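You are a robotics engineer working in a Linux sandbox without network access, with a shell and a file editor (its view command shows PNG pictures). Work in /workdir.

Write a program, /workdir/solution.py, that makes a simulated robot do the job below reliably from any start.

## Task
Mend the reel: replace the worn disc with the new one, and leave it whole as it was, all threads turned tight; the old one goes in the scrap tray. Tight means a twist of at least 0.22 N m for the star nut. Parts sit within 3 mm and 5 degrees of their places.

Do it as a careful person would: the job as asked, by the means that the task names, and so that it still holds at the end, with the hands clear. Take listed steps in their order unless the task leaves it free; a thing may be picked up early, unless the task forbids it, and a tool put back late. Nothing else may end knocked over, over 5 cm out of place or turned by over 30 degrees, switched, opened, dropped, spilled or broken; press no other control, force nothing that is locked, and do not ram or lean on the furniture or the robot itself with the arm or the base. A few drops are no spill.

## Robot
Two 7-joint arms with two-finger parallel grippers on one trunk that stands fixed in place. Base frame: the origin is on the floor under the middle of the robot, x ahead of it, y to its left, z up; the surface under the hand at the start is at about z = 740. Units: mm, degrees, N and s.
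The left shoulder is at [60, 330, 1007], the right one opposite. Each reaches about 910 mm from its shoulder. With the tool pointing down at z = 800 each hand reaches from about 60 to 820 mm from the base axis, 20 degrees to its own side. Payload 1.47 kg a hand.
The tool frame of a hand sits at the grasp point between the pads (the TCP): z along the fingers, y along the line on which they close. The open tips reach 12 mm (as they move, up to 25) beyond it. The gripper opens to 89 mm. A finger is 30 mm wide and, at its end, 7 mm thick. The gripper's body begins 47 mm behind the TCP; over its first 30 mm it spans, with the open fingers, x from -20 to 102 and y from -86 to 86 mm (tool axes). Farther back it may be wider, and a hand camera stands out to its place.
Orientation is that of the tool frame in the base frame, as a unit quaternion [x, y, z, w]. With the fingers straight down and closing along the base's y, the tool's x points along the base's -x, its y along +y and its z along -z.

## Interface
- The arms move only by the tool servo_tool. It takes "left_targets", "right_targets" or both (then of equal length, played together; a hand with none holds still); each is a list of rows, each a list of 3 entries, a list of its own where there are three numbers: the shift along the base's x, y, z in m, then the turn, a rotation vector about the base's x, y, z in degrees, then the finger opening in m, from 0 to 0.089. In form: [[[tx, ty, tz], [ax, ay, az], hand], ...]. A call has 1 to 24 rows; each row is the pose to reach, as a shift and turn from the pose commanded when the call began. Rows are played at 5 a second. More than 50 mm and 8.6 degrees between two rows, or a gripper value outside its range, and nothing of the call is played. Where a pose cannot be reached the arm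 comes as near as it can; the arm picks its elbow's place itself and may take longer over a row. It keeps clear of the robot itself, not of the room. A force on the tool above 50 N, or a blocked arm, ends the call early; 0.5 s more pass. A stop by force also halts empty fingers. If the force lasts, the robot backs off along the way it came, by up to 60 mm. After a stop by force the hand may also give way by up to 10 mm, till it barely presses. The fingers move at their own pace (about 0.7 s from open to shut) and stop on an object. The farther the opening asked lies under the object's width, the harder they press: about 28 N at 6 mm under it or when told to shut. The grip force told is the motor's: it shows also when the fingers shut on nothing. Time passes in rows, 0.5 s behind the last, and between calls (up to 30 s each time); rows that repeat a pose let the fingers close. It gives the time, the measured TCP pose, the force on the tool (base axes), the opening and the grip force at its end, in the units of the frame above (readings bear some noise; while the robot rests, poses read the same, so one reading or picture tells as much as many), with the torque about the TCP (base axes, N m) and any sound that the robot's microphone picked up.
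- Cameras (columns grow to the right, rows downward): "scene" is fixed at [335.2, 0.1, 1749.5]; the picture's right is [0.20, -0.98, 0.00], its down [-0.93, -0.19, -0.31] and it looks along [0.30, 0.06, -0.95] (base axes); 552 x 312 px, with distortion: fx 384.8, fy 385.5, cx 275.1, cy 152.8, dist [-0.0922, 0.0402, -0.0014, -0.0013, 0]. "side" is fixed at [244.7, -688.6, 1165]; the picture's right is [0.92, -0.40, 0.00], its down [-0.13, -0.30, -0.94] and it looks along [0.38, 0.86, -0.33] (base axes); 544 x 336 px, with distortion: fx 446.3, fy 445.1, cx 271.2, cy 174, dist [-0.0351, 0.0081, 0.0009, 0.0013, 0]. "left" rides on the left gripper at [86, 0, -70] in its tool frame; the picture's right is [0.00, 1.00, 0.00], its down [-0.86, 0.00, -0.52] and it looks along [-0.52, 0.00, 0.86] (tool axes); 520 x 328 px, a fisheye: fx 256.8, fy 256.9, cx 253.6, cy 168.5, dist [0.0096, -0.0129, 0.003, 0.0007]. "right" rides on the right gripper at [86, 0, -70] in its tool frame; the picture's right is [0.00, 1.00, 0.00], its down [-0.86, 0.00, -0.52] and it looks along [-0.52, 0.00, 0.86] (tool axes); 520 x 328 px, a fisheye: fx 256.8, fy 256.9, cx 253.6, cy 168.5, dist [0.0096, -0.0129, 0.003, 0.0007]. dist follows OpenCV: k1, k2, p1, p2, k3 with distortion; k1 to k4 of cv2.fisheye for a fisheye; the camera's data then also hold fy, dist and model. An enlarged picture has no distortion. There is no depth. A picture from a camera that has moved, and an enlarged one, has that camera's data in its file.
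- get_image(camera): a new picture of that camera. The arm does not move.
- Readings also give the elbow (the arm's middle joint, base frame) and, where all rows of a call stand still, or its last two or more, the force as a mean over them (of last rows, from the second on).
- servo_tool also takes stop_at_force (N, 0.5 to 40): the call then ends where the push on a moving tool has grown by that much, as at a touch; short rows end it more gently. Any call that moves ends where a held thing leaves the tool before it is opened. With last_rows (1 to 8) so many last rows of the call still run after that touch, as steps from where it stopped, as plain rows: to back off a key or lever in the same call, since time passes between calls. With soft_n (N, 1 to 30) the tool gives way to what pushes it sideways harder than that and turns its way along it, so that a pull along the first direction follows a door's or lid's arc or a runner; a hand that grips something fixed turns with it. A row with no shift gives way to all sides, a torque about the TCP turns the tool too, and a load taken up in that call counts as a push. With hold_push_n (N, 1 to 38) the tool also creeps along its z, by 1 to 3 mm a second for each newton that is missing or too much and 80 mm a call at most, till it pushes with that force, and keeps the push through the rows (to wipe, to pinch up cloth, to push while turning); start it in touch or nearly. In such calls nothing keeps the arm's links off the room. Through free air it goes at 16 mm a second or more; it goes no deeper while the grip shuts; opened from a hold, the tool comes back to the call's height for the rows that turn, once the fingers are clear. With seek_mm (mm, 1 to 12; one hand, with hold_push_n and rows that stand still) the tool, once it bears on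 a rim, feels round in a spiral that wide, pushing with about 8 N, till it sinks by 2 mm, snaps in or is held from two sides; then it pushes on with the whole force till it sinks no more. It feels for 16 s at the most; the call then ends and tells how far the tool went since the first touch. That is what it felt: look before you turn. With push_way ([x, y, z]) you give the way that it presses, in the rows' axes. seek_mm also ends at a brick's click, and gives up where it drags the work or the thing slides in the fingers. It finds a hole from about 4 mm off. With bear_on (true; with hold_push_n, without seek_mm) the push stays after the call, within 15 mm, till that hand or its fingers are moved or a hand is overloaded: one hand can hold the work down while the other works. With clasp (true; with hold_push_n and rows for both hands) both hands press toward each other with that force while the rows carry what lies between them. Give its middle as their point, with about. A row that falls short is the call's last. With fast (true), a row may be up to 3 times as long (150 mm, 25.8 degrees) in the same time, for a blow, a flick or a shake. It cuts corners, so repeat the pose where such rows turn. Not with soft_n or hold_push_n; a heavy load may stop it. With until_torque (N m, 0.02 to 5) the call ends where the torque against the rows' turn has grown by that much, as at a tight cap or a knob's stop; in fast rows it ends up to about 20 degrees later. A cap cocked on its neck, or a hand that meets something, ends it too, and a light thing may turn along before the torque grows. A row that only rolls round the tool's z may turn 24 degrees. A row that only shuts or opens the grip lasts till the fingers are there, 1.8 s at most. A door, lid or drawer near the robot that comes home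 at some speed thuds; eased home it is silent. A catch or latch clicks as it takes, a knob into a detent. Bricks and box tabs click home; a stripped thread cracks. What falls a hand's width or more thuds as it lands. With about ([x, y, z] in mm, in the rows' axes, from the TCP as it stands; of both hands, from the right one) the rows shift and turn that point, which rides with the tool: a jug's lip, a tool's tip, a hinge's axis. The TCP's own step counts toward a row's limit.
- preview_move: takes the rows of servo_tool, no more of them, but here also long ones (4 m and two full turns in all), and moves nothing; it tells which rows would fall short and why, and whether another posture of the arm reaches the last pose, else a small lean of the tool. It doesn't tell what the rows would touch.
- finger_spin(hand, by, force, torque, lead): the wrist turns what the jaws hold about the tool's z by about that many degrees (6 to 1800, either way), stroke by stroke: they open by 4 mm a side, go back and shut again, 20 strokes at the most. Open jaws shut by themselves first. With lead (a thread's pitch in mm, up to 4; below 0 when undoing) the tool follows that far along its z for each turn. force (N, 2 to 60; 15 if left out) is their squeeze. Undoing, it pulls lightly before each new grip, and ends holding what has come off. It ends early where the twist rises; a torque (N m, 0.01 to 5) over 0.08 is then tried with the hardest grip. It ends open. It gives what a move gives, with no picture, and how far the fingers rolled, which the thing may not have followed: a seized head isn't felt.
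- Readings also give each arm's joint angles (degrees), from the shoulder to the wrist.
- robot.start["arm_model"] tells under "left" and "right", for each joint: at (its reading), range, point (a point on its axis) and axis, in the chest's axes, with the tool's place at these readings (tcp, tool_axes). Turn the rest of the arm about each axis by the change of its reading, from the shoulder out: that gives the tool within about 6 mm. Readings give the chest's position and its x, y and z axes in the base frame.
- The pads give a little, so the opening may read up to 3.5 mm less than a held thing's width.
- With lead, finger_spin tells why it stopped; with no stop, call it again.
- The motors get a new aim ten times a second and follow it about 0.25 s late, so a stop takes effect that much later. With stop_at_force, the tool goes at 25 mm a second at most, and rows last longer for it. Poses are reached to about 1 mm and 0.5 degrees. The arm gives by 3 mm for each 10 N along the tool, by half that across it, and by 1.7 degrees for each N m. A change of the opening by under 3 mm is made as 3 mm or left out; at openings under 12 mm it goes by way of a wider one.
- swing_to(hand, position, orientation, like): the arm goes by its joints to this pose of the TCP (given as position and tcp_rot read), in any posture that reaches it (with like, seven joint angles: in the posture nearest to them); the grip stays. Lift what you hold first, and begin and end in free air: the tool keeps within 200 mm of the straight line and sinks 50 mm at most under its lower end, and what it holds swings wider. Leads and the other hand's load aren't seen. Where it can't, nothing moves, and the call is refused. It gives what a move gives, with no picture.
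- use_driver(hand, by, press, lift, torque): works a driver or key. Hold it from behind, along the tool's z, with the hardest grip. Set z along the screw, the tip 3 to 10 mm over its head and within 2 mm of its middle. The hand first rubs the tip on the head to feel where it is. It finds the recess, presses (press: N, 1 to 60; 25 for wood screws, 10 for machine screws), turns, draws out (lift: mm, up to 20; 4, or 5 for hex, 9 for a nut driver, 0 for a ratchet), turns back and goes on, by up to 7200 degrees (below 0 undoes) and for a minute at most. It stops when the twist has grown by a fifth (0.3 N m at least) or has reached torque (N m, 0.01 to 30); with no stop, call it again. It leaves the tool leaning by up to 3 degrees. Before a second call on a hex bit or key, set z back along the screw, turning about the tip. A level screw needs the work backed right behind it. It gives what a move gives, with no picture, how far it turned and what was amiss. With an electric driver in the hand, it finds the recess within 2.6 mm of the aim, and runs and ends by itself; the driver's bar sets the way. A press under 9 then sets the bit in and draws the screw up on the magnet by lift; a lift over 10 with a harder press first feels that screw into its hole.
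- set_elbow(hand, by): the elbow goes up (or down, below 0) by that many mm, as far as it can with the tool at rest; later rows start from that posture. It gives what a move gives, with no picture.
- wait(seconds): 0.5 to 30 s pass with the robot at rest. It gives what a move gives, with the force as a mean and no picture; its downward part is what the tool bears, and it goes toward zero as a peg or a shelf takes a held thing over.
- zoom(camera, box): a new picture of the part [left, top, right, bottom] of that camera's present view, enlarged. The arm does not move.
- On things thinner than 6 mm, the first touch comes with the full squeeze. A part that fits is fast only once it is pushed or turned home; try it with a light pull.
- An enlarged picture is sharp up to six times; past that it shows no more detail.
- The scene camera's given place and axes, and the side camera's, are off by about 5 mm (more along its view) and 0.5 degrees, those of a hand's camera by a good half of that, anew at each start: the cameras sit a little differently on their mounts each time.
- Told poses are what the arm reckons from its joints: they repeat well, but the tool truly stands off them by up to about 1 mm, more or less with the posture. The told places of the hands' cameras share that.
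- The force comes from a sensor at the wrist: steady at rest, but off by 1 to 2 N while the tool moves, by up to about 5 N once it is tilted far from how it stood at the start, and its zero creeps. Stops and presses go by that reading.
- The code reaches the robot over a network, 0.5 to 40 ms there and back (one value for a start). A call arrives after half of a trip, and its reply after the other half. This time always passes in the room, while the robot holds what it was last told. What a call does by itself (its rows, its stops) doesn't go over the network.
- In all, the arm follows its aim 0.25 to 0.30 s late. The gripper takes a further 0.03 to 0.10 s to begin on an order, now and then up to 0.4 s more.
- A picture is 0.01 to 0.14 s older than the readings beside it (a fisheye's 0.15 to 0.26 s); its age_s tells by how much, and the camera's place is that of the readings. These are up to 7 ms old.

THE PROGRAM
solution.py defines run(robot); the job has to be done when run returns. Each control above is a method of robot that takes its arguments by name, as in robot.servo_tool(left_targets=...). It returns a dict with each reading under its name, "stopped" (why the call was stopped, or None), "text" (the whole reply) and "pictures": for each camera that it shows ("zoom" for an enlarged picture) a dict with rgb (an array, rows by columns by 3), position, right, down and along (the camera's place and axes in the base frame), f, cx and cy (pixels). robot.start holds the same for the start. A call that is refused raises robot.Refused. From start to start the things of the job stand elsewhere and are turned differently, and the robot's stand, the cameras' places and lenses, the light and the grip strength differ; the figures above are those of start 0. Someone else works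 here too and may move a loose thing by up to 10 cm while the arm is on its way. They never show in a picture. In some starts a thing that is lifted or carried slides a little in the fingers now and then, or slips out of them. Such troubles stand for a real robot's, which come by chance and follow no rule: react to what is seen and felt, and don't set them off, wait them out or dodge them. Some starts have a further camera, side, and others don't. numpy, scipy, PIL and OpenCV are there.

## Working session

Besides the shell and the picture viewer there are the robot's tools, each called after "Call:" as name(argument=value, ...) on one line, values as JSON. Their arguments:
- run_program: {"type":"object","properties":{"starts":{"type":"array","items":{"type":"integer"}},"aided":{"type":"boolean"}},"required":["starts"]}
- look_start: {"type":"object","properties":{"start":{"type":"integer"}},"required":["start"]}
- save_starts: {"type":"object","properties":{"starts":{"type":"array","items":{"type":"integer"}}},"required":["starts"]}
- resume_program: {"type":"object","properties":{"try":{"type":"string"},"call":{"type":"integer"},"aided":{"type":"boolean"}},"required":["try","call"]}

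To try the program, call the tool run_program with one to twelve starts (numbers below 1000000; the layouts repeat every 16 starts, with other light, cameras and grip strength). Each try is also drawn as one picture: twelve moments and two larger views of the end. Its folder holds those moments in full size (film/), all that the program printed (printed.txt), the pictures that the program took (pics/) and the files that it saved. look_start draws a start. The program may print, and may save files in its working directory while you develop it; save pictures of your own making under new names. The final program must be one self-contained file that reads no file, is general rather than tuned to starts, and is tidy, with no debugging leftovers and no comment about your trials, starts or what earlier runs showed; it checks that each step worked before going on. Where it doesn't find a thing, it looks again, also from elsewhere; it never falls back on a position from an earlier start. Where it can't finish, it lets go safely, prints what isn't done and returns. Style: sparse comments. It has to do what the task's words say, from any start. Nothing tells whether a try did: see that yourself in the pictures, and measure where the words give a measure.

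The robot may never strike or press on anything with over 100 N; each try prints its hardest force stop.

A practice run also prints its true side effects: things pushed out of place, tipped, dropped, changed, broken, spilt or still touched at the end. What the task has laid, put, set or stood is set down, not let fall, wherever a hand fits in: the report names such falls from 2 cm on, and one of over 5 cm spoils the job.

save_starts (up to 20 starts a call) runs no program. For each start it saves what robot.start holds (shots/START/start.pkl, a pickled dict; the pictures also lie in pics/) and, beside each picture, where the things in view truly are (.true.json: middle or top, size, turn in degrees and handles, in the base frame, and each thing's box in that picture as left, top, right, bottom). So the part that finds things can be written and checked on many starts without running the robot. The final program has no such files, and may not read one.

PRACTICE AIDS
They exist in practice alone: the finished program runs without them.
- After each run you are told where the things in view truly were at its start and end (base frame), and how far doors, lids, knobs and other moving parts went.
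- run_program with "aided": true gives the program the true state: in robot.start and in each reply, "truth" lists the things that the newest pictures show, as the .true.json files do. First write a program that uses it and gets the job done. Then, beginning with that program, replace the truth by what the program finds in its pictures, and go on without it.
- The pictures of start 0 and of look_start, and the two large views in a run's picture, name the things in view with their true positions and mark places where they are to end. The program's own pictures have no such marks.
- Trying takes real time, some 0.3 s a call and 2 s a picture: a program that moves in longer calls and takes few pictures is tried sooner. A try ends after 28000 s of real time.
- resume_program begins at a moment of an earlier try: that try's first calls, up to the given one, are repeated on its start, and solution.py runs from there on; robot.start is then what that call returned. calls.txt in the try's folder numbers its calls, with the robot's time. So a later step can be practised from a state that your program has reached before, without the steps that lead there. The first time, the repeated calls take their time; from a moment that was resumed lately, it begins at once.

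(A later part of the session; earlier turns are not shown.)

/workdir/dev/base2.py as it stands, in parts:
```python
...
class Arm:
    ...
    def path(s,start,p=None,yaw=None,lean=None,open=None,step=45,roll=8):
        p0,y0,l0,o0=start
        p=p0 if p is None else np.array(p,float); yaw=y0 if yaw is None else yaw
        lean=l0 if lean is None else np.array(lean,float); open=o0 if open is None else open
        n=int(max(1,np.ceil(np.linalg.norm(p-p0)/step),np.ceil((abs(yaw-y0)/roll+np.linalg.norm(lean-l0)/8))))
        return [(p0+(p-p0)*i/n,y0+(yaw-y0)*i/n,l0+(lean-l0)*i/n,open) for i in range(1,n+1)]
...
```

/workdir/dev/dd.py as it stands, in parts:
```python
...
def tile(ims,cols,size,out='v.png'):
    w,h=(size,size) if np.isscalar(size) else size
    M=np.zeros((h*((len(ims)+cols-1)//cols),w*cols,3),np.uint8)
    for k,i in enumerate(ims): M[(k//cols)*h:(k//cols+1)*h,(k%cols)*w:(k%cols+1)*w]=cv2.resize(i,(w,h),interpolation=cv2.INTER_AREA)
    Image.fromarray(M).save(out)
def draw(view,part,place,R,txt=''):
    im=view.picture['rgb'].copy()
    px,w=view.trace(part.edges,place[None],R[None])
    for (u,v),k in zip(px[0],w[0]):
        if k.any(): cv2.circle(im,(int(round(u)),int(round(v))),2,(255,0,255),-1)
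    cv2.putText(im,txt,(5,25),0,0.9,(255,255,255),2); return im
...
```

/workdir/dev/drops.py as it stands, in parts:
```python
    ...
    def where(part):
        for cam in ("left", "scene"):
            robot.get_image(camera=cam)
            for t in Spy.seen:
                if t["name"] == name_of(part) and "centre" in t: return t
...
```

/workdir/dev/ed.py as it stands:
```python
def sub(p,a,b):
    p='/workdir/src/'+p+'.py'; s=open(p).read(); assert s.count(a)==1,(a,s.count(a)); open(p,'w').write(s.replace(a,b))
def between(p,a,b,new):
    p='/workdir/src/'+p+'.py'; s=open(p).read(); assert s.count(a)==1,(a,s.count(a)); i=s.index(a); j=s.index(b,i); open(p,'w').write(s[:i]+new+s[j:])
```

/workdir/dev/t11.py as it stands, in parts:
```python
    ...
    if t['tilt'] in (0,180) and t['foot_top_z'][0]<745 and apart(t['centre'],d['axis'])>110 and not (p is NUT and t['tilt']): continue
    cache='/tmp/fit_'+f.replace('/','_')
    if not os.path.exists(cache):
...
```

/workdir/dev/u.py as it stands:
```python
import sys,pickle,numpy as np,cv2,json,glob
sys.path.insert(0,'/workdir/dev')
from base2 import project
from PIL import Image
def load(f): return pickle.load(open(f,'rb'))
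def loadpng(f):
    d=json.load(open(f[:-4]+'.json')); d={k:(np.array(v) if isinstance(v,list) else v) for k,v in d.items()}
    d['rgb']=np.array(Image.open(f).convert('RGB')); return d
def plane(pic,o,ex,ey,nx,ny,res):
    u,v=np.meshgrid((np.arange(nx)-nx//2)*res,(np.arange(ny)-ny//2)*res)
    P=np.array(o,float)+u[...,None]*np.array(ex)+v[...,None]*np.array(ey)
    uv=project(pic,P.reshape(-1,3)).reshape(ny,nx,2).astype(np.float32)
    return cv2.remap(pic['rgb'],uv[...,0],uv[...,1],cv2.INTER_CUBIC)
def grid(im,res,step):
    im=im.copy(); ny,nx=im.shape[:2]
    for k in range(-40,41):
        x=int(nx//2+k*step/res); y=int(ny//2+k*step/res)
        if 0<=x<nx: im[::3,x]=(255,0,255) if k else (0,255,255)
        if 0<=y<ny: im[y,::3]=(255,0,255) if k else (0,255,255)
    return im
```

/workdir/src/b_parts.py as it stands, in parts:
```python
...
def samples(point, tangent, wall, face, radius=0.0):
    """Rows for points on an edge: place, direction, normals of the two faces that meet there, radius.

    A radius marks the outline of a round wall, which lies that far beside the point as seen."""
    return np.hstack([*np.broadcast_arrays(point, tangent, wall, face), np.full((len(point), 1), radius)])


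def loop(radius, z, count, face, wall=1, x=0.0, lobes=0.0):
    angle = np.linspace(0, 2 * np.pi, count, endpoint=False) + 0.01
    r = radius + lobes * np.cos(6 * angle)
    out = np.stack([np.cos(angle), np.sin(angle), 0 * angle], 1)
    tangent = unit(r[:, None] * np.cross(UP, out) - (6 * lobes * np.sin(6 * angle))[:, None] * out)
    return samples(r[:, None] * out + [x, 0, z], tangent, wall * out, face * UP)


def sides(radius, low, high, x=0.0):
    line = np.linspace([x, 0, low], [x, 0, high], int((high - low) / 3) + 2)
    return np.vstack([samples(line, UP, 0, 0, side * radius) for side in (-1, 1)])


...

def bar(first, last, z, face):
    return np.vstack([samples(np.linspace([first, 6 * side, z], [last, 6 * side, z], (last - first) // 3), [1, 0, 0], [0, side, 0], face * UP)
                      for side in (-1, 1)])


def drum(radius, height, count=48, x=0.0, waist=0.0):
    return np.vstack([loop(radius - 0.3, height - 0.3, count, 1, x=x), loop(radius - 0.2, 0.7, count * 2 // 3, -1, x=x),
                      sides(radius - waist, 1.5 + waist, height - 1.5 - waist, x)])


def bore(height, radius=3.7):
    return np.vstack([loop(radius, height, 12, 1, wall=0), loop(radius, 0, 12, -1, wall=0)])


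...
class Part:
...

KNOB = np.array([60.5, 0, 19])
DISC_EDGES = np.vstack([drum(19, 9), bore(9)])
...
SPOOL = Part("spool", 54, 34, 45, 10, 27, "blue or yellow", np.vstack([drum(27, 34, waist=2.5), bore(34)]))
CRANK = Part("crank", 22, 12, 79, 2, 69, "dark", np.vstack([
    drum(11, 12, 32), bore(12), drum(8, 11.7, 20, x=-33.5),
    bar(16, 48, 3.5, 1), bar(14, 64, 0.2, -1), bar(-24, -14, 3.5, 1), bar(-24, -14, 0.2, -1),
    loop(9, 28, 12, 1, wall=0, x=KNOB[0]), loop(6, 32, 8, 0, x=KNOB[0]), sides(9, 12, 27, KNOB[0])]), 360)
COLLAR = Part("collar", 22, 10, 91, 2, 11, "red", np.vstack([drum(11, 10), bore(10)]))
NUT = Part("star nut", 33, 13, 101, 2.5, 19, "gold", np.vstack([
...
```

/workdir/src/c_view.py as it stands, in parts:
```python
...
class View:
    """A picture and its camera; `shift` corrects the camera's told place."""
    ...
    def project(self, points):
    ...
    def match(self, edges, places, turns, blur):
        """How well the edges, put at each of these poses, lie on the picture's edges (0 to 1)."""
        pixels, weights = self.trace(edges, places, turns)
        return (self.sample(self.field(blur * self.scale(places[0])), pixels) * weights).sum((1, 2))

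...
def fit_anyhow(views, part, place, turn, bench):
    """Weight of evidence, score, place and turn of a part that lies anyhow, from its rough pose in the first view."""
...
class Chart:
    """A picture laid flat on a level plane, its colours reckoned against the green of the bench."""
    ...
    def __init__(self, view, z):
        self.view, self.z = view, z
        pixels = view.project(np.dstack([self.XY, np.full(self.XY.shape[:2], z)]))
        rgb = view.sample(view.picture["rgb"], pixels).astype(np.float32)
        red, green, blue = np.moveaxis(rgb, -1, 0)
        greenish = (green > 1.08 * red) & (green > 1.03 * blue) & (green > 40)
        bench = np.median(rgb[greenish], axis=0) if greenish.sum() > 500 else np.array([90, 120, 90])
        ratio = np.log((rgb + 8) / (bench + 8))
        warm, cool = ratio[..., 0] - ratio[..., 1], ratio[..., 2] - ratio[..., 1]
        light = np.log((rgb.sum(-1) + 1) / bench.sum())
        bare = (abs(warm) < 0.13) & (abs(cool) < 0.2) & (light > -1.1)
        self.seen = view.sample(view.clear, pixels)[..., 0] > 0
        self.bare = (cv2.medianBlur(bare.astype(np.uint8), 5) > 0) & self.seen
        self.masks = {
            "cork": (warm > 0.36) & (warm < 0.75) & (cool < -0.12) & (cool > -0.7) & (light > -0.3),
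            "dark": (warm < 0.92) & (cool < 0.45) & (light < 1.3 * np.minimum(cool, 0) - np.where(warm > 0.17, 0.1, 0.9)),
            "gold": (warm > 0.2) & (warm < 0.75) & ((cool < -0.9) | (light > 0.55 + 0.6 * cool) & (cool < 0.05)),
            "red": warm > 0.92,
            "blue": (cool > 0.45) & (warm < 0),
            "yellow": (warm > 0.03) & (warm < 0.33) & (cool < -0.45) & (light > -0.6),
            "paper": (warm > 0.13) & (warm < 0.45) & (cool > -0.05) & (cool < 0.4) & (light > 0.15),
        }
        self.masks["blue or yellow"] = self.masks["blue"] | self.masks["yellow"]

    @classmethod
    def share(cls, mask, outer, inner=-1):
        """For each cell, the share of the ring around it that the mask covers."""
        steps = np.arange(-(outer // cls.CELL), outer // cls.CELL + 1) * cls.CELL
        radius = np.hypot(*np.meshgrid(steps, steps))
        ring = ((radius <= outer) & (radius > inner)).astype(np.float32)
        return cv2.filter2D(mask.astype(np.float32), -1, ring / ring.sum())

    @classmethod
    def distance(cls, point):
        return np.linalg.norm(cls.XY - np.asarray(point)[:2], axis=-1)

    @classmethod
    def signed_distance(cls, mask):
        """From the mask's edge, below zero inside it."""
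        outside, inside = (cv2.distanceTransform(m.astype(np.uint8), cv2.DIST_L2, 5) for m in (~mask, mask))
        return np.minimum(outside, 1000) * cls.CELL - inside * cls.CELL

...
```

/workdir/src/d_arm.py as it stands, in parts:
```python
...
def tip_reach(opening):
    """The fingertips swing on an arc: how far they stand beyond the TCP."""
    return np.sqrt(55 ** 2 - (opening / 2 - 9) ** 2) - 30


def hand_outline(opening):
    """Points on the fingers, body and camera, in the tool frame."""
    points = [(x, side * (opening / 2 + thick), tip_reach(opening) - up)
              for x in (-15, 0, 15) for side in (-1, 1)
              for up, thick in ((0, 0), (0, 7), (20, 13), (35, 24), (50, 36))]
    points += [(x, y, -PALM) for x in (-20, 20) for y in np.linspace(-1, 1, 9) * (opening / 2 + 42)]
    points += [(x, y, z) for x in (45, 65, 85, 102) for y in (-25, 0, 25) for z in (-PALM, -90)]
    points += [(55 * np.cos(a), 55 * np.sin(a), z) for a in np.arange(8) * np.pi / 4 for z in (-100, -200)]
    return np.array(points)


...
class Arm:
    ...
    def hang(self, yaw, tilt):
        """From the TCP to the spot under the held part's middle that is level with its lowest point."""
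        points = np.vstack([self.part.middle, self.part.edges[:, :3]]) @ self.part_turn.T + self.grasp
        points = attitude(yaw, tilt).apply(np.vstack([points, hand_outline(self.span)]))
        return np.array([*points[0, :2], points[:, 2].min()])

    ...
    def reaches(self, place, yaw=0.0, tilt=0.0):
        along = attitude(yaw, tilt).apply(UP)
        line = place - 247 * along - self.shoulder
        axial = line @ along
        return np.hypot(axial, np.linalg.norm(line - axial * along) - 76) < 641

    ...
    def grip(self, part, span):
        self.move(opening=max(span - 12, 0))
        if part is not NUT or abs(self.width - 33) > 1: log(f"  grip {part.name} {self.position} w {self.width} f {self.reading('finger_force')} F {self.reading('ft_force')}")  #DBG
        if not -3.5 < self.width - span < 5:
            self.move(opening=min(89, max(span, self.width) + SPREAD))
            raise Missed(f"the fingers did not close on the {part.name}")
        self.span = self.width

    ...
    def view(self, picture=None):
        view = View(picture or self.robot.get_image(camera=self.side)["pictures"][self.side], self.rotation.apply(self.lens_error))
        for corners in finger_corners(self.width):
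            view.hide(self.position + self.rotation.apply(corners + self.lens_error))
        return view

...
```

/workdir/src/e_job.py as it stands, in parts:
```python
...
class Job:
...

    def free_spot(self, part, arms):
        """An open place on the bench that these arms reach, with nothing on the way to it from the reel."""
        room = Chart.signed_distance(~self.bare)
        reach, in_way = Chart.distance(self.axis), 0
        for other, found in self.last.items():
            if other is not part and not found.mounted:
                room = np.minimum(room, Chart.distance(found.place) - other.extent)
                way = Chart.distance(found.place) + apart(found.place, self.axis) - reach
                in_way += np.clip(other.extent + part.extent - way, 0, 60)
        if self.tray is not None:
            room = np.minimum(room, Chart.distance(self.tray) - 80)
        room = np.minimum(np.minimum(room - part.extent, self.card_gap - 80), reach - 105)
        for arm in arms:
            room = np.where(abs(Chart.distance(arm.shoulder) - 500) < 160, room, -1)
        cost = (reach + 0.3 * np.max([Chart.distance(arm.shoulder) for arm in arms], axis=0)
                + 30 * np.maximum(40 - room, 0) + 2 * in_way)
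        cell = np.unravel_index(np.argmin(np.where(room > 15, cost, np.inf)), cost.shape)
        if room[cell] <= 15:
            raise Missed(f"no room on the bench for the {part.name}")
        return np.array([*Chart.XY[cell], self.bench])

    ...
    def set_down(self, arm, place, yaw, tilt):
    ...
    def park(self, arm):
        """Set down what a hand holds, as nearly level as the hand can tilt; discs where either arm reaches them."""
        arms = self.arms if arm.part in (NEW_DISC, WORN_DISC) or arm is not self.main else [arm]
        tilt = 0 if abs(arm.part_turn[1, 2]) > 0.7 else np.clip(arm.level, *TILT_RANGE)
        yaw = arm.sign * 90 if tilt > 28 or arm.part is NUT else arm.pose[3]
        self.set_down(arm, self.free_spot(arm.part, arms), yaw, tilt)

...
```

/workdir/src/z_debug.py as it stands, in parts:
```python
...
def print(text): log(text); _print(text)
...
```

```bash
cd /workdir && cat > dev/rec.sh <<'E'
#!/bin/bash
# recoveries: from each LOST to the next DONE
for d in "$@"; do echo "== $d"; awk '/LOST/{on=1} /DONE/{if(on)print; on=0} on' $d/log.txt | grep -v "hover\|swing\|   ->\|  stop \|SOUND\|slipped out\|calibrate\|lens error\|  home \|  seek\|screw rise\|tight\|proud\|  tray " | sed -E 's/ c[0-9]+ p[0-9]+//; s/ +/ /g; s/\[ /[/g' | cut -c1-150; done
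E
chmod +x dev/rec.sh; dev/rec.sh runs/019_start{37,38,39,32}
```

```text
== runs/019_start37
 111.5 LOST star nut [455.9 154.2 842.8] w 20.8
 114.3 anyhow? star nut [458. 154. 746.3] -> [457.2 153.9 737.8] bore [-0.5 0.7 100. ] score 0.89 T[456, 153] z740 y-155 t0
 125.5 all round star nut [457.2 153.6 739.3] bore [0.9 0.3 100. ] yaw -156 score 0.87 T[456, 153] z740 y-155 t0
 125.5 DONE take off the star nut
 187.7 LOST spool [591.3 100.4 846.5] w 41.6
 190.8 mounted? spool +0.5 yaw 0.0 score 0.60 T[590, 100] z785 y-90 t0
 196.6 grip spool [590.5 100.4 816.9] w 53.6 f 28.2 F [-0.6 0.5 0.5]
 206.4 set down spool at [424. 74. 739.8] yaw 89 tilt 0 level 0 gap 0.2
 209.9 level? spool [424. 74. 739.8] -> [425. 74.2 739.8] yaw 0.0 score 0.74 T[423, 73] z740 y-90 t0
 209.9 DONE take off the spool
 252.7 LOST new disc [594. 71.9 885.1] w 25.6
 255.5 anyhow? new disc [596. 30. 744.3] -> [594.8 35.4 757.4] bore [-0.2 -77.5 63.2] score 0.85 T[594, 32] z733 y-148 t51
 265.1 all round new disc [595.2 36.5 753.6] bore [-0.8 -76.5 64.4] yaw -50 score 0.76 T[594, 32] z733 y-148 t51
 265.1 plan cost 58.0 (18.0) left yaw 89 tilt 13 span 38 tcp [595.1 27.6 777.4]
 279.8 Trying again: the fingers met something beside the new disc
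 284.3 anyhow? new disc [596. 30. 744.3] -> [595.2 35. 758. ] bore [-0.1 -77.7 62.9] score 0.84 T[594, 32] z733 y-148 t51
 294.1 all round new disc [595.3 36.3 755. ] bore [-1.1 -76.9 63.9] yaw -132 score 0.85 T[594, 32] z733 y-148 t51
 294.1 plan cost 94.6 (52.6) left yaw 89 tilt 8 span 38 tcp [595.2 25.6 778.1]
 309.7 grip new disc [594.7 25.3 778.3] w 36.9 f 28.2 F [0. 0.1 0.1]
 321.9 set down new disc at [360. 16. 739.8] yaw 90 tilt 56 level 58 gap 0.5
 328.0 level? new disc [360. 16. 739.8] -> [360.1 15.8 739.8] yaw -119.3 score 0.71 T[359, 16] z740 y-134 t0
 330.5 level? new disc [360.1 15.8 739.8] -> [359.2 14.7 739.8] yaw -119.3 score 0.81 T[359, 16] z740 y-134 t0
 335.8 grip new disc [359.5 13.9 766.1] w 37.6 f 27.9 F [0.1 -0.1 0. ]
 335.8 held new disc [359.5 13.9 740. ] x -1.8 z -0.4 tilt -1.4 yaw 0.0 score 0.81 T[360, 16] z740 y-135 t0
 340.5 held new disc [591.7 100.9 857.8] x -1.2 z -1.0 tilt -1.0 yaw 0.0 score 0.77 T[591, 102] z858 y-125 t0
 356.3 mounted? new disc +1.6 yaw 0.0 score 0.57 T[590, 100] z776 y-127 t0
 356.3 DONE put on the new disc
== runs/019_start38
 157.2 LOST crank [570. 275.8 843.1] w 10.0
 160.6 anyhow? crank [558. 264. 751.1] -> [559.7 327.9 748.8] bore [95.9 -27.9 -4.3] score 0.40 T[570, 309] z738 y-107 t90
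 173.6 all round crank [559.9 327.1 747.5] bore [95.3 -28.5 10.6] yaw -106 score 0.46 T[570, 309] z738 y-107 t90
 173.6 plan cost 61.3 (11.3) left yaw 164 tilt 0 span 18 tcp [566.8 262. 766.9]
 198.9 grip crank [567.1 262. 766.7] w 18.0 f 27.8 F [-0.3 -0.2 -0.2]
 211.9 set down crank at [570. 276. 739.1] yaw 90 tilt 56 level 84 gap 2.0
 217.8 anyhow? crank [508. 278. 751.1] -> [569.7 283.8 739. ] bore [-3.7 -2. 99.9] score 0.57 T[555, 282] z739 y-173 t1
 230.9 all round crank [569.3 284.3 737.4] bore [-2. 0.6 100. ] yaw -173 score 0.66 T[555, 282] z739 y-173 t1
 230.9 DONE take off the crank
 284.9 LOST worn disc [639.9 105.6 872.2] w 26.0
 288.1 mounted? worn disc +-4.2 yaw 0.0 score 0.39 T[640, 100] z776 y-89 t0
 296.0 grip worn disc [640.3 105.3 802.9] w 38.0 f 27.9 F [-0.1 0.2 0. ]
 297.7 plan cost 26.0 (26.0) left yaw 90 tilt 26 span 38.0 tcp [659.3 -140.5 773.4]
 306.7 set down worn disc at [659.3 -144.8 743.1] yaw 90 tilt 26 level 26 gap 0.7
 319.2 level? worn disc [659.3 -144.8 743.1] -> [658.4 -148.1 743.1] yaw 0.3 score 0.86 T[660, -145] z744 y-89 t0
 319.2 DONE put the worn disc in the scrap tray
 342.5 LOST new disc [564.9 3.4 884. ] w 26.4
 345.1 anyhow? new disc [534. -42. 743.6] -> [530.3 -46.3 743.4] bore [1.8 4.8 99.9] score 0.84 T[529, -45] z740 y-3 t0
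 346.9 level? new disc [529.7 -45.3 739.1] -> [528.6 -45.5 739.1] yaw 0.0 score 0.64 T[529, -45] z740 y-3 t0
 349.6 level? new disc [528.6 -45.5 739.1] -> [530.1 -43.7 739.1] yaw 0.0 score 0.72 T[529, -45] z740 y-3 t0
 355.0 grip new disc [530.6 -44.1 765.2] w 37.6 f 28.2 F [-0.2 0.1 0.1]
 355.0 held new disc [530.6 -44.1 739.1] x -0.6 z -0.9 tilt -1.6 yaw 0.0 score 0.79 T[530, -44] z740 y-3 t0
 359.1 held new disc [640.7 101.2 857.5] x -0.8 z -1.1 tilt -1.6 yaw 0.0 score 0.77 T[641, 101] z858 y-14 t1
 374.9 mounted? new disc +-0.4 yaw 0.0 score 0.48 T[640, 100] z776 y-16 t0
 374.9 DONE put on the new disc
== runs/019_start39
 110.3 LOST star nut [626. 106.2 885.2] w 20.8
 118.1 mounted? star nut +1.6 yaw 12.7 score 0.14 T[459, 149] z740 y45 t0
 118.1 anyhow? star nut [458. 150. 745.9] -> [456.3 150.1 737.7] bore [-0.9 1.6 100. ] score 0.79 T[459, 149] z740 y45 t0
 129.7 all round star nut [459.4 149.5 738.8] bore [0.6 -1.8 100. ] yaw 44 score 0.88 T[459, 149] z740 y45 t0
 129.7 DONE take off the star nut
 173.2 LOST crank [441.9 22.6 884.8] w 10.0
 175.7 anyhow? crank [466. 24. 751.4] -> [451.5 86.7 749. ] bore [-87.1 -46.5 -15.8] score 0.43 T[444, 67] z738 y-60 t90
 189.4 all round crank [451.2 86.5 749.2] bore [-87.5 -48.2 3.7] yaw -61 score 0.41 T[444, 67] z738 y-60 t90
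 189.4 plan cost 90.6 (72.6) left yaw 209 tilt 0 span 18 tcp [458.4 21.5 767. ]
 212.4 grip crank [458.1 21. 766.6] w 18.0 f 27.7 F [0.4 -0.2 0.3]
 214.5 INJECT crank row 1 of 5
 217.0 LOST crank [484.6 -9. 893.4] w 6.8
 222.8 anyhow? crank [438. -10. 751.4] -> [443.7 54.1 754.2] bore [87.5 -37.6 -30.6] score 0.44 T[451, 36] z738 y-115 t90
 235.8 all round crank [445.1 54.7 747.8] bore [89.4 -42.2 15.1] yaw -115 score 0.45 T[451, 36] z738 y-115 t90
 235.8 plan cost 62.8 (5.8) left yaw 155 tilt 0 span 18 tcp [442.1 -10.7 768.5]
 261.9 grip crank [442.5 -10.9 768.7] w 6.0 f 0.2 F [0.8 -0.5 0.5]
 262.8 Trying again: the fingers did not close on the crank
 268.0 anyhow? crank [390. 58. 751.4] -> [397.2 123.8 747.6] bore [88.1 -44.6 15.8] score 0.37 T[403, 104] z738 y-115 t90
 281.1 all round crank [396.9 123.1 748.6] bore [89.3 -42.2 15.4] yaw -115 score 0.46 T[403, 104] z738 y-115 t90
 281.1 plan cost 56.9 (10.9) left yaw 155 tilt 0 span 18 tcp [393.9 57.7 771.3]
 307.2 grip crank [394. 58.5 771.4] w 18.0 f 27.9 F [0.6 -0.8 0.1]
 320.0 set down crank at [442. 22. 739.4] yaw 90 tilt 56 level 81 gap 2.2
 328.0 anyhow? crank [378. 36. 751.4] -> [440.9 31.8 737.5] bore [0.6 -2.3 100. ] score 0.54 T[426, 32] z739 y-180 t1
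 341.4 all round crank [441.4 31.6 739.1] bore [-3.4 2.2 99.9] yaw -180 score 0.62 T[426, 32] z739 y-180 t1
 341.4 DONE take off the crank
 532.9 LOST crank [538.6 65.2 884.6] w 9.6
 538.5 anyhow? crank [468. 24. 751.4] -> [519.2 55.3 737. ] bore [1.4 -2.5 100. ] score 0.63 T[507, 47] z739 y-147 t1
 551.4 all round crank [519.9 55.1 739.3] bore [-3.7 -2.4 99.9] yaw -147 score 0.63 T[507, 47] z739 y-147 t1
 551.4 plan cost 24.9 (24.9) right yaw -147 tilt 8 span 22 tcp [516.8 53. 767.7]
 578.3 level? crank [519.7 54.9 739.4] -> [519.9 55.5 739.4] yaw -146.5 score 0.52 T[507, 47] z739 y-147 t1
 583.3 grip crank [516.8 52.9 767.8] w 22.0 f 28.3 F [0.7 0. 0.4]
 594.5 set down crank at [442. 22. 739.4] yaw -147 tilt 8 level 8 gap -0.1
 605.7 level? crank [442. 22. 739.4] -> [442.1 20.7 739.4] yaw -146.9 score 0.50 T[430, 14] z739 y-148 t1
 605.7 plan cost 4.1 (4.1) left yaw 213 tilt 0 span 22 tcp [442.1 20.7 766.4]
 611.1 level? crank [442.1 20.7 739.4] -> [444. 21.1 739.4] yaw -148.0 score 0.59 T[430, 14] z739 y-148 t1
 616.7 grip crank [444. 21.2 766.7] w 22.0 f 27.8 F [1.7 -0.4 0.1]
 616.7 held crank [444.1 21.3 739.7] x -7.2 z 4.7 tilt -1.8 yaw -1.2 score 0.53 T[430, 13] z739 y-149 t1
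 621.6 held crank [640.8 100.9 857.8] x -6.1 z 3.2 tilt -1.2 yaw -1.5 score 0.51 T[641, 85] z858 y-91 t1
 644.8 mounted? crank +1.6 yaw -91.5 score 0.43 T[640, 86] z815 y-91 t4
 644.8 DONE put on the crank
== runs/019_start32
 112.9 LOST star nut [494.9 174.7 884.6] w 21.2
 117.1 anyhow? star nut [502. 172. 746.] -> [502.2 171.9 738.5] bore [-0.1 -1.1 100. ] score 0.89 T[501, 172] z740 y-83 t0
 128.7 all round star nut [501.9 172. 738.7] bore [-0.6 0.2 100. ] yaw 37 score 0.84 T[501, 172] z740 y-83 t0
 128.7 DONE take off the star nut
 151.8 LOST collar [489.7 256. 884.8] w 10.0
 154.4 anyhow? collar [504. 246. 744.5] -> [502.1 243.6 745.7] bore [-0.8 0.1 100. ] score 0.92 T[501, 246] z740 y-90 t0
 156.2 level? collar [502.4 245.7 739.5] -> [502.8 246. 739.5] yaw 0.0 score 0.80 T[501, 246] z740 y-90 t0
 156.2 DONE take off the collar
 167.4 LOST crank [472.2 -0.2 884.7] w 10.0
 170.0 anyhow? crank [504. 46. 751.5] -> [504.4 104. 737.7] bore [2.4 -1.8 100. ] score 0.46 T[502, 88] z739 y-92 t1
 183.8 all round crank [503.8 102.5 737.8] bore [-1.4 -1.8 100. ] yaw -92 score 0.67 T[502, 88] z739 y-92 t1
 183.8 DONE take off the crank
```

```bash
cd /workdir && cat > dev/t13.py <<'E'
from dd import *
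import os
ims=[]
for r in sys.argv[1:]:
    f=f'runs/{r}/d_cran_60.pkl'
    ds=[load(f.replace('_60',f'_{y}')) for y in (60,180,300)]; vs=[View(x['zoom'],x['shift']) for x in ds]
    _,s,pl,R=load('/tmp/fit_'+f.replace('/','_'))
    _,s,pl,R=fit_anyhow(vs,CRANK,pl,R,ds[0]['bench'])
    print(r,ds[0]['truth'],round(s,2),pl,R[:,2])
    for v in vs:
        im=draw(v,CRANK,pl,R,'%.2f'%v.match(CRANK.edges,pl[None],R[None],0.6)[0])
        px=v.project(pl+CRANK.edges[:,:3]@R.T); c=(px.min(0)+px.max(0))/2; h=int((px.max(0)-px.min(0)).max()/2+15)
        im=cv2.getRectSubPix(im,(2*h,2*h),tuple(map(float,c))); ims.append(im)
tile(ims,3,520)
E
python3 dev/t13.py 015_start10 015_start2 015_start1
```

```text
015_start10 {'name': 'reel crank', 'centre': [480.0, 24.0, 751.0], 'size': [110.0, 22.0, 32.0], 'yaw': -36.0, 'tilt': 90, 'foot_top_z': [738.0, 763.0]} 0.48 [477.85  43.55 748.15] [-0.57 -0.79  0.22]
015_start2 {'name': 'reel crank', 'centre': [509.0, 295.0, 751.0], 'size': [110.0, 22.0, 32.0], 'yaw': -72.0, 'tilt': 90, 'foot_top_z': [738.0, 763.0]} 0.51 [490.65 302.75 748.47] [0.95 0.31 0.08]
015_start1 {'name': 'reel crank', 'centre': [509.0, 127.0, 756.0], 'size': [110.0, 22.0, 32.0], 'yaw': -76.0, 'tilt': 1, 'foot_top_z': [739.0, 773.0]} 0.67 [504.16 140.45 738.31] [ 0.01 -0.03  1.  ]
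```

View /workdir/v.png

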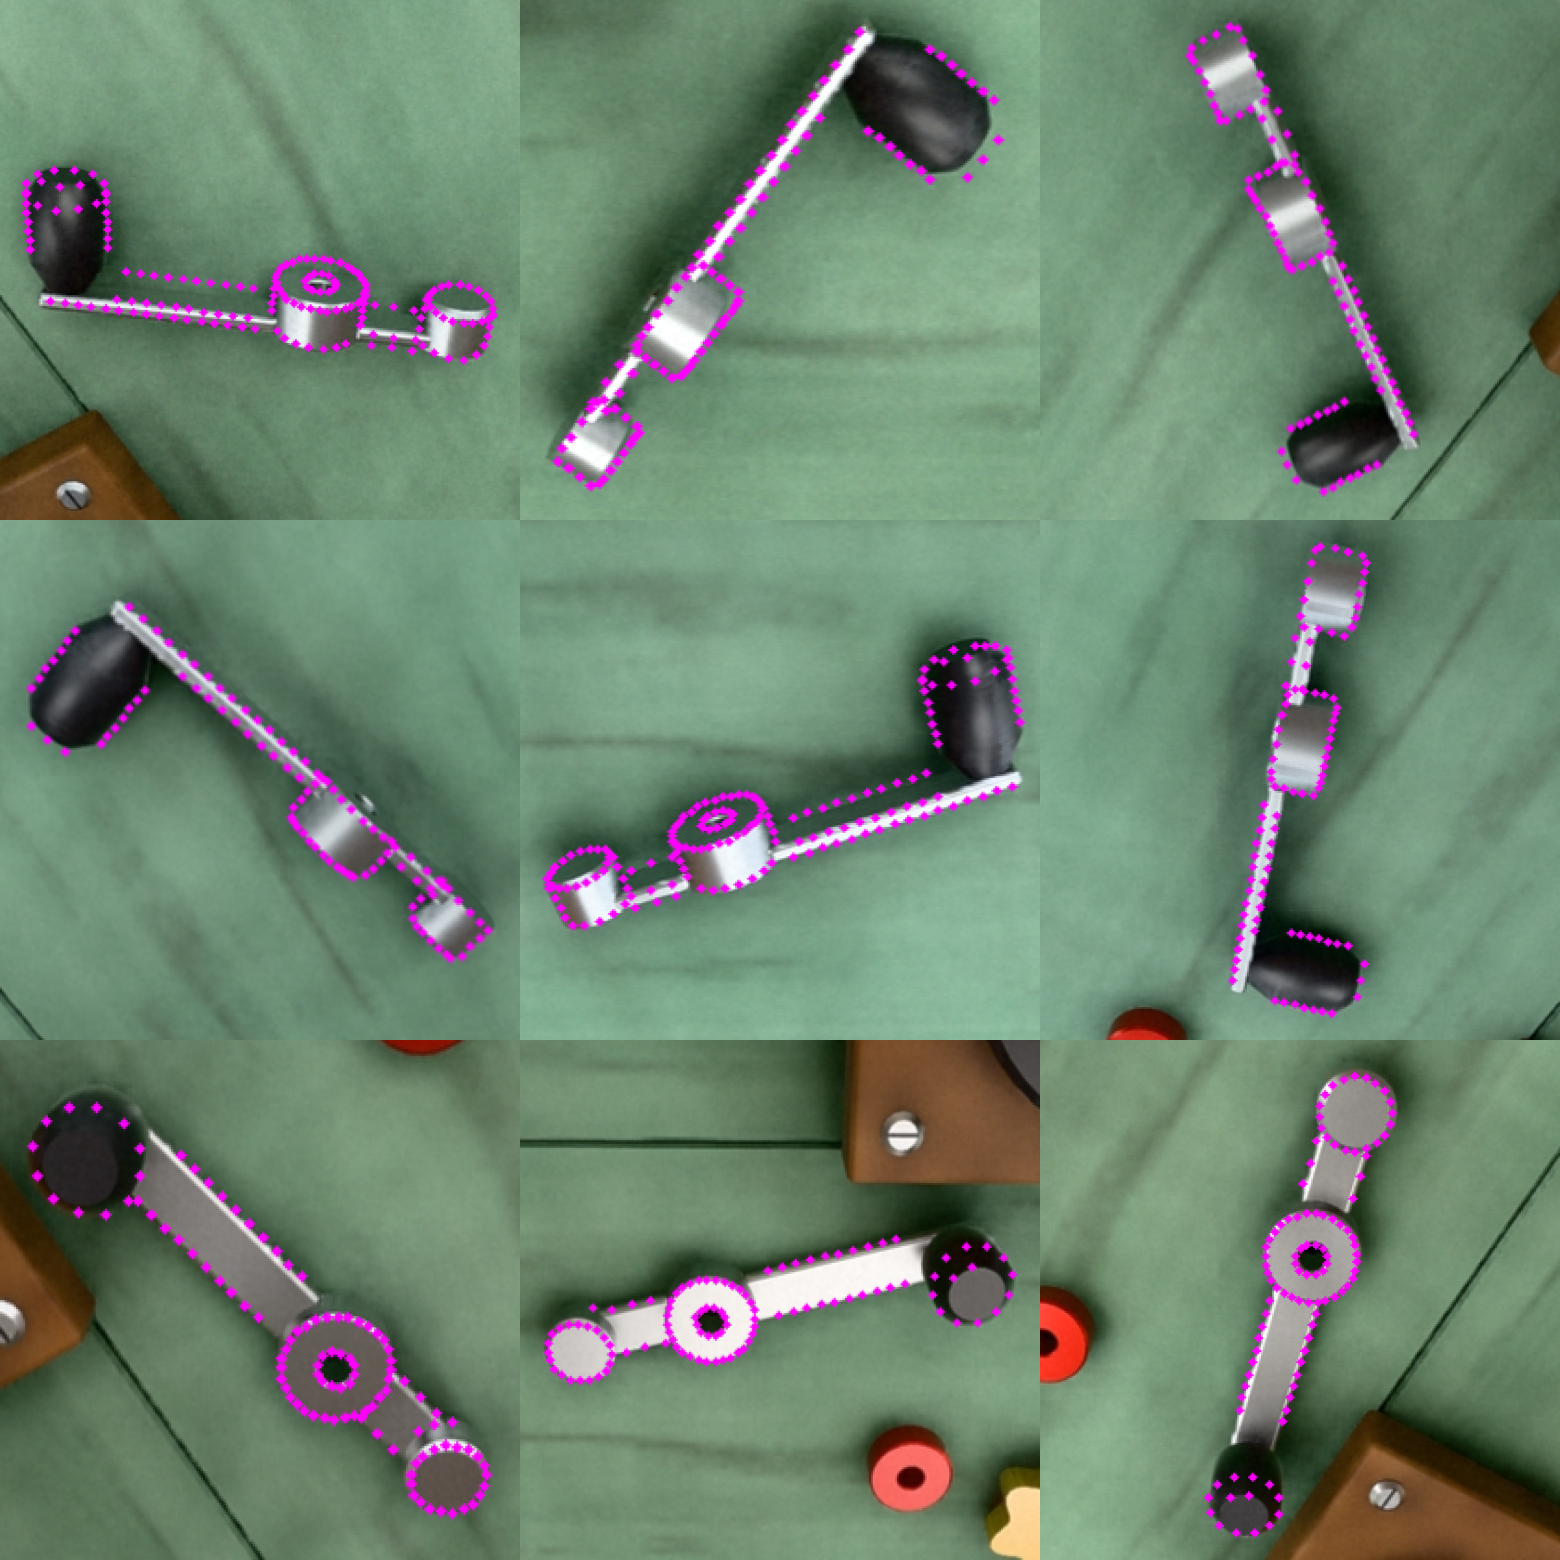

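```bash
cd /workdir && cat > dev/t14.py <<'E'
from dd import *
import dataclasses, dd
P=dict(hr=10.7,hh=11.7,cx=-33.5,cr=7.7,ch=11.4,c0=0.7,bw=6,bt=3.5,b0=0.2,kx=60.5,kr=9,k1=13,k2=26,tr=6,tz=32,br=3.7,h0=0.7,nr=5.5,nz=5,mr=9,mz=28)
def bar2(first,last,z,face,w):
    return np.vstack([samples(np.linspace([first, w * side, z], [last, w * side, z], (last - first) // 3), [1, 0, 0], [0, side, 0], face * UP) for side in (-1, 1)])
def model(p):
    g=type('G',(),p)
    k=np.linspace(g.k1,g.k2,6)
    def sd(r,a,b,n,x): 
        line=np.linspace([x,0,a],[x,0,b],n); return np.vstack([samples(line,UP,0,0,s*r) for s in (-1,1)])
    return np.vstack([loop(g.hr,g.hh,32,1),loop(g.hr,g.h0,21,-1),sd(g.hr+.3,3,10.5,4,0),loop(g.br,12,12,1,wall=0),loop(g.br,0,12,-1,wall=0),
      loop(g.cr,g.ch,20,1,x=g.cx),loop(g.cr,g.c0,13,-1,x=g.cx),sd(g.cr+.3,3,10,4,g.cx),
      bar2(16,48,g.bt,1,g.bw),bar2(14,64,g.b0,-1,g.bw),bar2(-24,-14,g.bt,1,g.bw),bar2(-24,-14,g.b0,-1,g.bw),
      loop(g.mr,g.mz,12,1,wall=0,x=g.kx),loop(g.tr,g.tz,8,0,x=g.kx),sd(g.kr,g.k1,g.k2,6,g.kx)])
data=[]
for f in sorted(glob.glob('runs/01[45]*/d_cran_60.pkl')):
    import os
    c='/tmp/fit_'+f.replace('/','_')
    if not os.path.exists(c): continue
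    ds=[load(f.replace('_60',f'_{y}')) for y in (60,180,300)]; vs=[View(x['zoom'],x['shift']) for x in ds]
    _,s,pl,R=load(c); data.append([vs,pl,R,ds[0]['truth']['tilt'],ds[0]['bench']])
def total(p,blur=0.6):
    e=model(p); return np.mean([v.match(e,pl[None],R[None],blur)[0] for vs,pl,R,_,_ in data for v in vs])
for it in range(5):
    dd.CRANK=part=dataclasses.replace(CRANK,edges=model(P)); out=[]
    for d in data:
        _,s,d[1],d[2]=fit_anyhow(d[0],part,d[1],d[2],d[4]); out.append(f'{d[3]}/{np.degrees(np.arccos(d[2][2,2])):.0f}:{s:.2f}')
    print(' '.join(out),flush=True)
    for rep in range(2):
        for k in P:
            if k in('nr','nz','k1','k2'): continue
            c=[(total({**P,k:P[k]+dx}),-abs(dx),dx) for dx in (-1,-.5,-.2,0,.2,.5,1)]; P[k]=round(P[k]+max(c)[2],2)
    print(round(total(P),3),P,flush=True)
E
timeout 570 python3 dev/t14.py
```

```text
1/2:0.71 168/168:0.63 1/2:0.67 90/81:0.50 90/88:0.45 90/85:0.53 90/85:0.51 1/3:0.57 90/84:0.50 13/13:0.62 90/87:0.56 90/86:0.51 113/112:0.47
0.594 {'hr': 10.5, 'hh': 11.5, 'cx': -33.7, 'cr': 7.7, 'ch': 11.6, 'c0': 0.5, 'bw': 5.8, 'bt': 3.8, 'b0': 0.6, 'kx': 60.9, 'kr': 8.6, 'k1': 13, 'k2': 26, 'tr': 5.5, 'tz': 31, 'br': 3.5, 'h0': -0.3, 'nr': 5.5, 'nz': 5, 'mr': 9.2, 'mz': 26.5}
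1/2:0.72 168/169:0.66 1/2:0.69 90/83:0.55 90/90:0.51 90/85:0.60 90/85:0.57 1/1:0.58 90/84:0.56 13/12:0.64 90/87:0.63 90/86:0.57 113/112:0.56
0.605 {'hr': 10.5, 'hh': 11.3, 'cx': -33.9, 'cr': 7.5, 'ch': 11.6, 'c0': 0.3, 'bw': 5.6, 'bt': 4.0, 'b0': 0.6, 'kx': 60.9, 'kr': 8.6, 'k1': 13, 'k2': 26, 'tr': 5.5, 'tz': 31.2, 'br': 3.5, 'h0': -0.3, 'nr': 5.5, 'nz': 5, 'mr': 9.2, 'mz': 26.3}
1/2:0.72 168/169:0.64 1/2:0.69 90/84:0.55 90/90:0.52 90/85:0.60 90/85:0.56 1/1:0.59 90/84:0.57 13/12:0.64 90/87:0.63 90/86:0.59 113/113:0.57
0.606 {'hr': 10.5, 'hh': 11.3, 'cx': -33.9, 'cr': 7.5, 'ch': 11.4, 'c0': 0.3, 'bw': 5.6, 'bt': 4.0, 'b0': 0.6, 'kx': 60.9, 'kr': 8.6, 'k1': 13, 'k2': 26, 'tr': 5.5, 'tz': 31.4, 'br': 3.5, 'h0': -0.3, 'nr': 5.5, 'nz': 5, 'mr': 9.2, 'mz': 26.3}
1/2:0.72 168/168:0.64 1/2:0.69 90/85:0.55 90/90:0.52 90/86:0.61 90/85:0.57 1/1:0.59 90/84:0.57 13/12:0.64 90/88:0.64 90/86:0.59 113/113:0.57
0.606 {'hr': 10.5, 'hh': 11.3, 'cx': -33.9, 'cr': 7.5, 'ch': 11.4, 'c0': 0.3, 'bw': 5.6, 'bt': 4.0, 'b0': 0.6, 'kx': 60.9, 'kr': 8.6, 'k1': 13, 'k2': 26, 'tr': 5.5, 'tz': 31.4, 'br': 3.5, 'h0': -0.3, 'nr': 5.5, 'nz': 5, 'mr': 9.2, 'mz': 26.3}
1/2:0.72 168/168:0.64 1/2:0.69 90/85:0.55 90/90:0.52 90/86:0.61 90/85:0.57 1/1:0.59 90/84:0.57 13/12:0.64 90/88:0.64 90/86:0.59 113/113:0.57
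0.607 {'hr': 10.5, 'hh': 11.3, 'cx': -33.9, 'cr': 7.5, 'ch': 11.4, 'c0': 0.3, 'bw': 5.6, 'bt': 4.0, 'b0': 0.6, 'kx': 60.9, 'kr': 8.6, 'k1': 13, 'k2': 26, 'tr': 5.5, 'tz': 31.4, 'br': 3.5, 'h0': -0.3, 'nr': 5.5, 'nz': 5, 'mr': 9.2, 'mz': 26.3}
```

```bash
cd /workdir && python3 - <<'E'
import sys; sys.path.insert(0,'dev')
from ed import *
between('b_parts','CRANK = Part(','COLLAR = Part(','''CRANK = Part("crank", 22, 12, 79, 2, 69, "dark", np.vstack([
    drum(10.8, 11.7, 32, foot=0), bore(12, 3.5), drum(7.8, 11.7, 20, x=-34, foot=0.3),
    bar(16, 48, 4, 1), bar(14, 64, 0.6, -1), bar(-24, -14, 4, 1), bar(-24, -14, 0.6, -1),
    loop(9.2, 26.3, 12, 1, wall=0, x=KNOB[0]), loop(5.5, 31.4, 8, 0, x=KNOB[0]), sides(8.6, 13, 26, KNOB[0])]), 360)
''')
sub('b_parts','KNOB = np.array([60.5, 0, 19])','KNOB = np.array([61.0, 0, 19])')
between('b_parts','def bar(','def bore(','''def bar(first, last, z, face):
    line = np.linspace([first, 0, z], [last, 0, z], (last - first) // 3)
    return np.vstack([samples(line + 5.6 * out, [1, 0, 0], out, face * UP) for out in np.array([[0, -1, 0], [0, 1, 0]])])


def drum(radius, height, count=48, x=0.0, waist=0.0, foot=0.7):
    return np.vstack([loop(radius - 0.3, height - 0.3, count, 1, x=x), loop(radius - 0.2, foot, count * 2 // 3, -1, x=x),
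                      sides(radius - waist, 1.5 + waist, height - 1.5 - waist, x)])


''')
between('d_arm','def hand_outline(','    points += [(x, y, -PALM)','''def hand_outline(opening):
    """Points on the fingers, body and camera, in the tool frame."""
    points = [(x, side * (opening / 2 + thick), tip_reach(opening) - up)
              for x in np.linspace(-15, 15, 11) for side in (-1, 1)
              for up, thick in ((0, 0), (0, 3.5), (0, 7), (10, 10), (20, 13), (35, 24), (50, 36))]
''')
sub('d_arm','''        if not -3.5 < self.width - span < 5:''','''        slack = 5 if part is NUT else 1.5
        if not -slack - 2 < self.width - span < slack:''')
sub('d_arm','''        return np.hypot(axial, np.linalg.norm(line - axial * along) - 76) < 641''',
'''        return np.hypot(axial, np.linalg.norm(np.cross(line, along), axis=-1) - 76) < 641''')
sub('e_job','''    def free_spot(self, part, arms):
        """An open place on the bench that these arms reach, with nothing on the way to it from the reel."""
        room = Chart.signed_distance(~self.bare)
''','''    def free_spot(self, holder, yaw, tilt):
        """An open place on the bench for the held part, with nothing on the way to it from the reel."""
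        part, room = holder.part, Chart.signed_distance(~self.bare)
        arms = self.arms if part in (NEW_DISC, WORN_DISC) or holder is not self.main else [holder]
''')
sub('e_job','''        for arm in arms:
            room = np.where(abs(Chart.distance(arm.shoulder) - 500) < 160, room, -1)
''','''        for arm in arms:
            room[abs(Chart.distance(arm.shoulder) - 500) > 160] = -1
        room[~holder.reaches(Chart.points(self.bench - 25) - holder.hang(yaw, tilt), yaw, tilt)] = -1
''')
sub('e_job','''        """Set down what a hand holds, as nearly level as the hand can tilt; discs where either arm reaches them."""
        arms = self.arms if arm.part in (NEW_DISC, WORN_DISC) or arm is not self.main else [arm]
''','''        """Set down what a hand holds, as nearly level as the hand can tilt."""
''')
sub('e_job','self.set_down(arm, self.free_spot(arm.part, arms), yaw, tilt)','self.set_down(arm, self.free_spot(arm, yaw, tilt), yaw, tilt)')
sub('c_view','pixels = view.project(np.dstack([self.XY, np.full(self.XY.shape[:2], z)]))','pixels = view.project(self.points(z))')
sub('c_view','''    @classmethod
    def share(''','''    @classmethod
    def points(cls, z):
        return np.dstack([cls.XY, np.full(cls.XY.shape[:2], z)])

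    @classmethod
    def share(''')
E
rm /tmp/fit_*cran*; timeout 570 python3 dev/t11.py | cut -c1-150
```

```text
4_start0/d_coll t 90 [-186.9    -6.37    9.64]   l yaw  119 tilt -13 span 22 cost  19 risk   0 lvl   79 | l yaw  119 tilt -13 span 22 cost  19 risk   
4_start0/d_cran t  1 [-165.72    2.32    0.  ]   l yaw   85 tilt   0 span 22 cost   0 risk  62 lvl    0 | l yaw   85 tilt   0 span 22 cost   0 risk  6
4_start11/d_col t 90 [-152.9    22.87    9.4 ]   l yaw  156 tilt  -8 span 22 cost  17 risk  25 lvl   82 | l yaw  156 tilt  -8 span 22 cost  17 risk  1
4_start11/d_cra t168 [-295.2     2.58   17.29]   l yaw   76 tilt -18 span 22 cost  92 risk   0 lvl  151 | l yaw   76 tilt -18 span 22 cost  92 risk   
5_start1/d_cran t  1 [-85.11  90.59   0.  ]      l yaw  104 tilt   0 span 22 cost   0 risk   0 lvl    0 | l yaw  104 tilt   0 span 22 cost   0 risk   
5_start10/d_col t  0 [-78.65  54.03   0.  ]      l yaw  190 tilt   0 span 22 cost   3 risk   0 lvl    0 | l yaw  190 tilt   0 span 22 cost   3 risk   
5_start10/d_cra t 90 [-112.96  -55.64    8.73]   l yaw  234 tilt  18 span 18 cost  52 risk   0 lvl  -66 | l yaw  234 tilt  18 span 18 cost  52 risk   
5_start10/d_sta t 90 [-264.77   11.08   15.54]   l yaw  258 tilt  -8 span 37 cost  17 risk   0 lvl   83 | l yaw  258 tilt  -8 span 37 cost  22 risk   
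5_start10/d_wor t  0 [-29.17   9.74  27.51]      l yaw  140 tilt   0 span 38 cost   2 risk   0 lvl    0 | l yaw  140 tilt   0 span 38 cost   2 risk   
5_start12/d_col t 90 [-70.82  30.91   9.36]      l yaw  174 tilt  13 span 22 cost  66 risk  76 lvl  101 | l yaw  174 tilt  13 span 22 cost  66 risk  7
5_start12/d_cra t 90 [-17.16 -85.23  21.51]      l yaw  110 tilt   0 span 12 cost  71 risk  54 lvl    0 | l yaw  199 tilt  23 span 18 cost  66 risk  6
5_start12/d_spo t 40 [-9.66 26.13 36.67]         l yaw  107 tilt   0 span 54 cost   1 risk   0 lvl  -39 | l yaw  107 tilt   0 span 54 cost   1 risk   
5_start13/d_col t180 [-66.    63.34   0.  ]      l yaw  170 tilt   8 span 22 cost  26 risk  46 lvl    8 | l yaw  160 tilt   8 span 22 cost  25 risk  4
5_start13/d_sta t180 [-167.51   49.78   12.83]   l yaw  116 tilt -28 span 37 cost 109 risk   0 lvl  152 | l yaw   56 tilt -28 span 37 cost 109 risk   
5_start2/d_cran t 90 [-149.93  103.51    9.7 ]   l yaw  198 tilt  -8 span 18 cost  15 risk   0 lvl   78 | l yaw  198 tilt  -8 span 18 cost  15 risk   
5_start2/d_star t180 [-133.3   -64.7    11.91]   l yaw  128 tilt -28 span 37 cost 109 risk   2 lvl  152 | l yaw   68 tilt -28 span 37 cost 109 risk   
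5_start3/d_coll t 90 [-74.87  14.78   9.74]      l yaw  190 tilt  13 span 10 cost  97 risk   5 lvl   13 | l yaw  280 tilt  -8 span 22 cost  20 risk  9
5_start3/d_cran t 90 [-32.71 102.5    9.68]      l yaw  138 tilt  23 span 18 cost  46 risk   0 lvl  -62 | l yaw  138 tilt  23 span 18 cost  46 risk   
5_start3/d_worn t180 [-77.18 -36.21   0.  ]      l yaw  180 tilt   0 span 38 cost   3 risk  52 lvl    0 | l yaw  180 tilt   0 span 38 cost   3 risk  5
5_start4/d_coll t180 [-62.58  28.2    0.  ]      NONE | NONE 0.7s
5_start4/d_cran t  1 [   6.21 -103.47    0.  ]   l yaw  102 tilt   0 span 22 cost   0 risk  37 lvl    0 | l yaw  102 tilt   0 span 22 cost   0 risk  1
5_start4/d_spoo t 37 [-9.46 31.19 34.85]         l yaw  106 tilt   0 span 54 cost   6 risk   0 lvl  -33 | l yaw  106 tilt   0 span 54 cost   6 risk   
5_start5/d_coll t  0 [-75.08  53.25   0.  ]      l yaw  180 tilt   0 span 22 cost   3 risk  44 lvl    0 | l yaw  190 tilt   0 span 22 cost   3 risk  4
5_start5/d_cran t 90 [-38.24  78.64   9.46]      l yaw  147 tilt  13 span 18 cost  65 risk   0 lvl  -76 | l yaw  147 tilt  13 span 18 cost  65 risk   
5_start5/d_worn t180 [-86.91   6.92   0.  ]      l yaw  150 tilt   0 span 38 cost   2 risk  62 lvl    0 | l yaw  150 tilt   0 span 38 cost   2 risk  6
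5_start6/d_cran t 13 [ -14.19 -113.33    6.83]   l yaw  122 tilt   0 span 22 cost  13 risk   0 lvl   11 | l yaw  214 tilt   0 span 18 cost  15 risk   
5_start7/d_cran t 90 [-81.43 -25.49   9.97]      l yaw  102 tilt   0 span 12 cost  82 risk  64 lvl    0 | l yaw  102 tilt   0 span 12 cost  82 risk  6
5_start7/d_spoo t 90 [-209.54  198.43   28.61]   l yaw   84 tilt  -8 span 54 cost   9 risk   0 lvl   81 | l yaw   84 tilt  -8 span 54 cost   9 risk  4
5_start7/d_star t 90 [-153.29   -7.72   15.84]   l yaw  129 tilt -13 span 37 cost  17 risk   0 lvl   80 | l yaw  129 tilt -13 span 37 cost  17 risk   
5_start7/d_worn t 23 [-3.66 38.65 27.02]         l yaw  103 tilt   0 span 38 cost   5 risk  10 lvl  -21 | l yaw  103 tilt   0 span 38 cost   5 risk   
5_start8/d_cran t 90 [-11.38 -72.34  21.92]      l yaw  221 tilt  23 span 18 cost  63 risk   0 lvl  -63 | l yaw  221 tilt  23 span 18 cost  63 risk   
5_start8/d_spoo t  0 [-78.41  38.6    0.  ]      l yaw  160 tilt   0 span 54 cost   2 risk  33 lvl    0 | l yaw  190 tilt   0 span 54 cost   3 risk  5
5_start8/d_star t180 [-239.2    39.93   13.93]   l yaw  249 tilt -28 span 37 cost 108 risk   0 lvl  153 | l yaw   69 tilt -28 span 37 cost 104 risk   
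5_start8/d_worn t180 [ 6.24 82.14  0.  ]         l yaw   90 tilt   0 span 38 cost   0 risk  62 lvl    0 | l yaw   90 tilt   0 span 38 cost   0 risk  6
5_start9/d_cran t113 [-89.61 -30.96  13.71]      l yaw  161 tilt -18 span 18 cost  55 risk  62 lvl   94 | l yaw  161 tilt -18 span 18 cost  55 risk  6
5_start9/d_spoo t 39 [-22.5   18.55  35.73]      l yaw  136 tilt   0 span 54 cost   7 risk   0 lvl  -38 | l yaw  136 tilt   0 span 54 cost   7 risk   
5_start9/d_worn t 17 [27.71 35.5  25.41]         l yaw  233 tilt -18 span 38 cost  33 risk 126 lvl   -3 | l yaw  233 tilt -18 span 38 cost  33 risk 11
```

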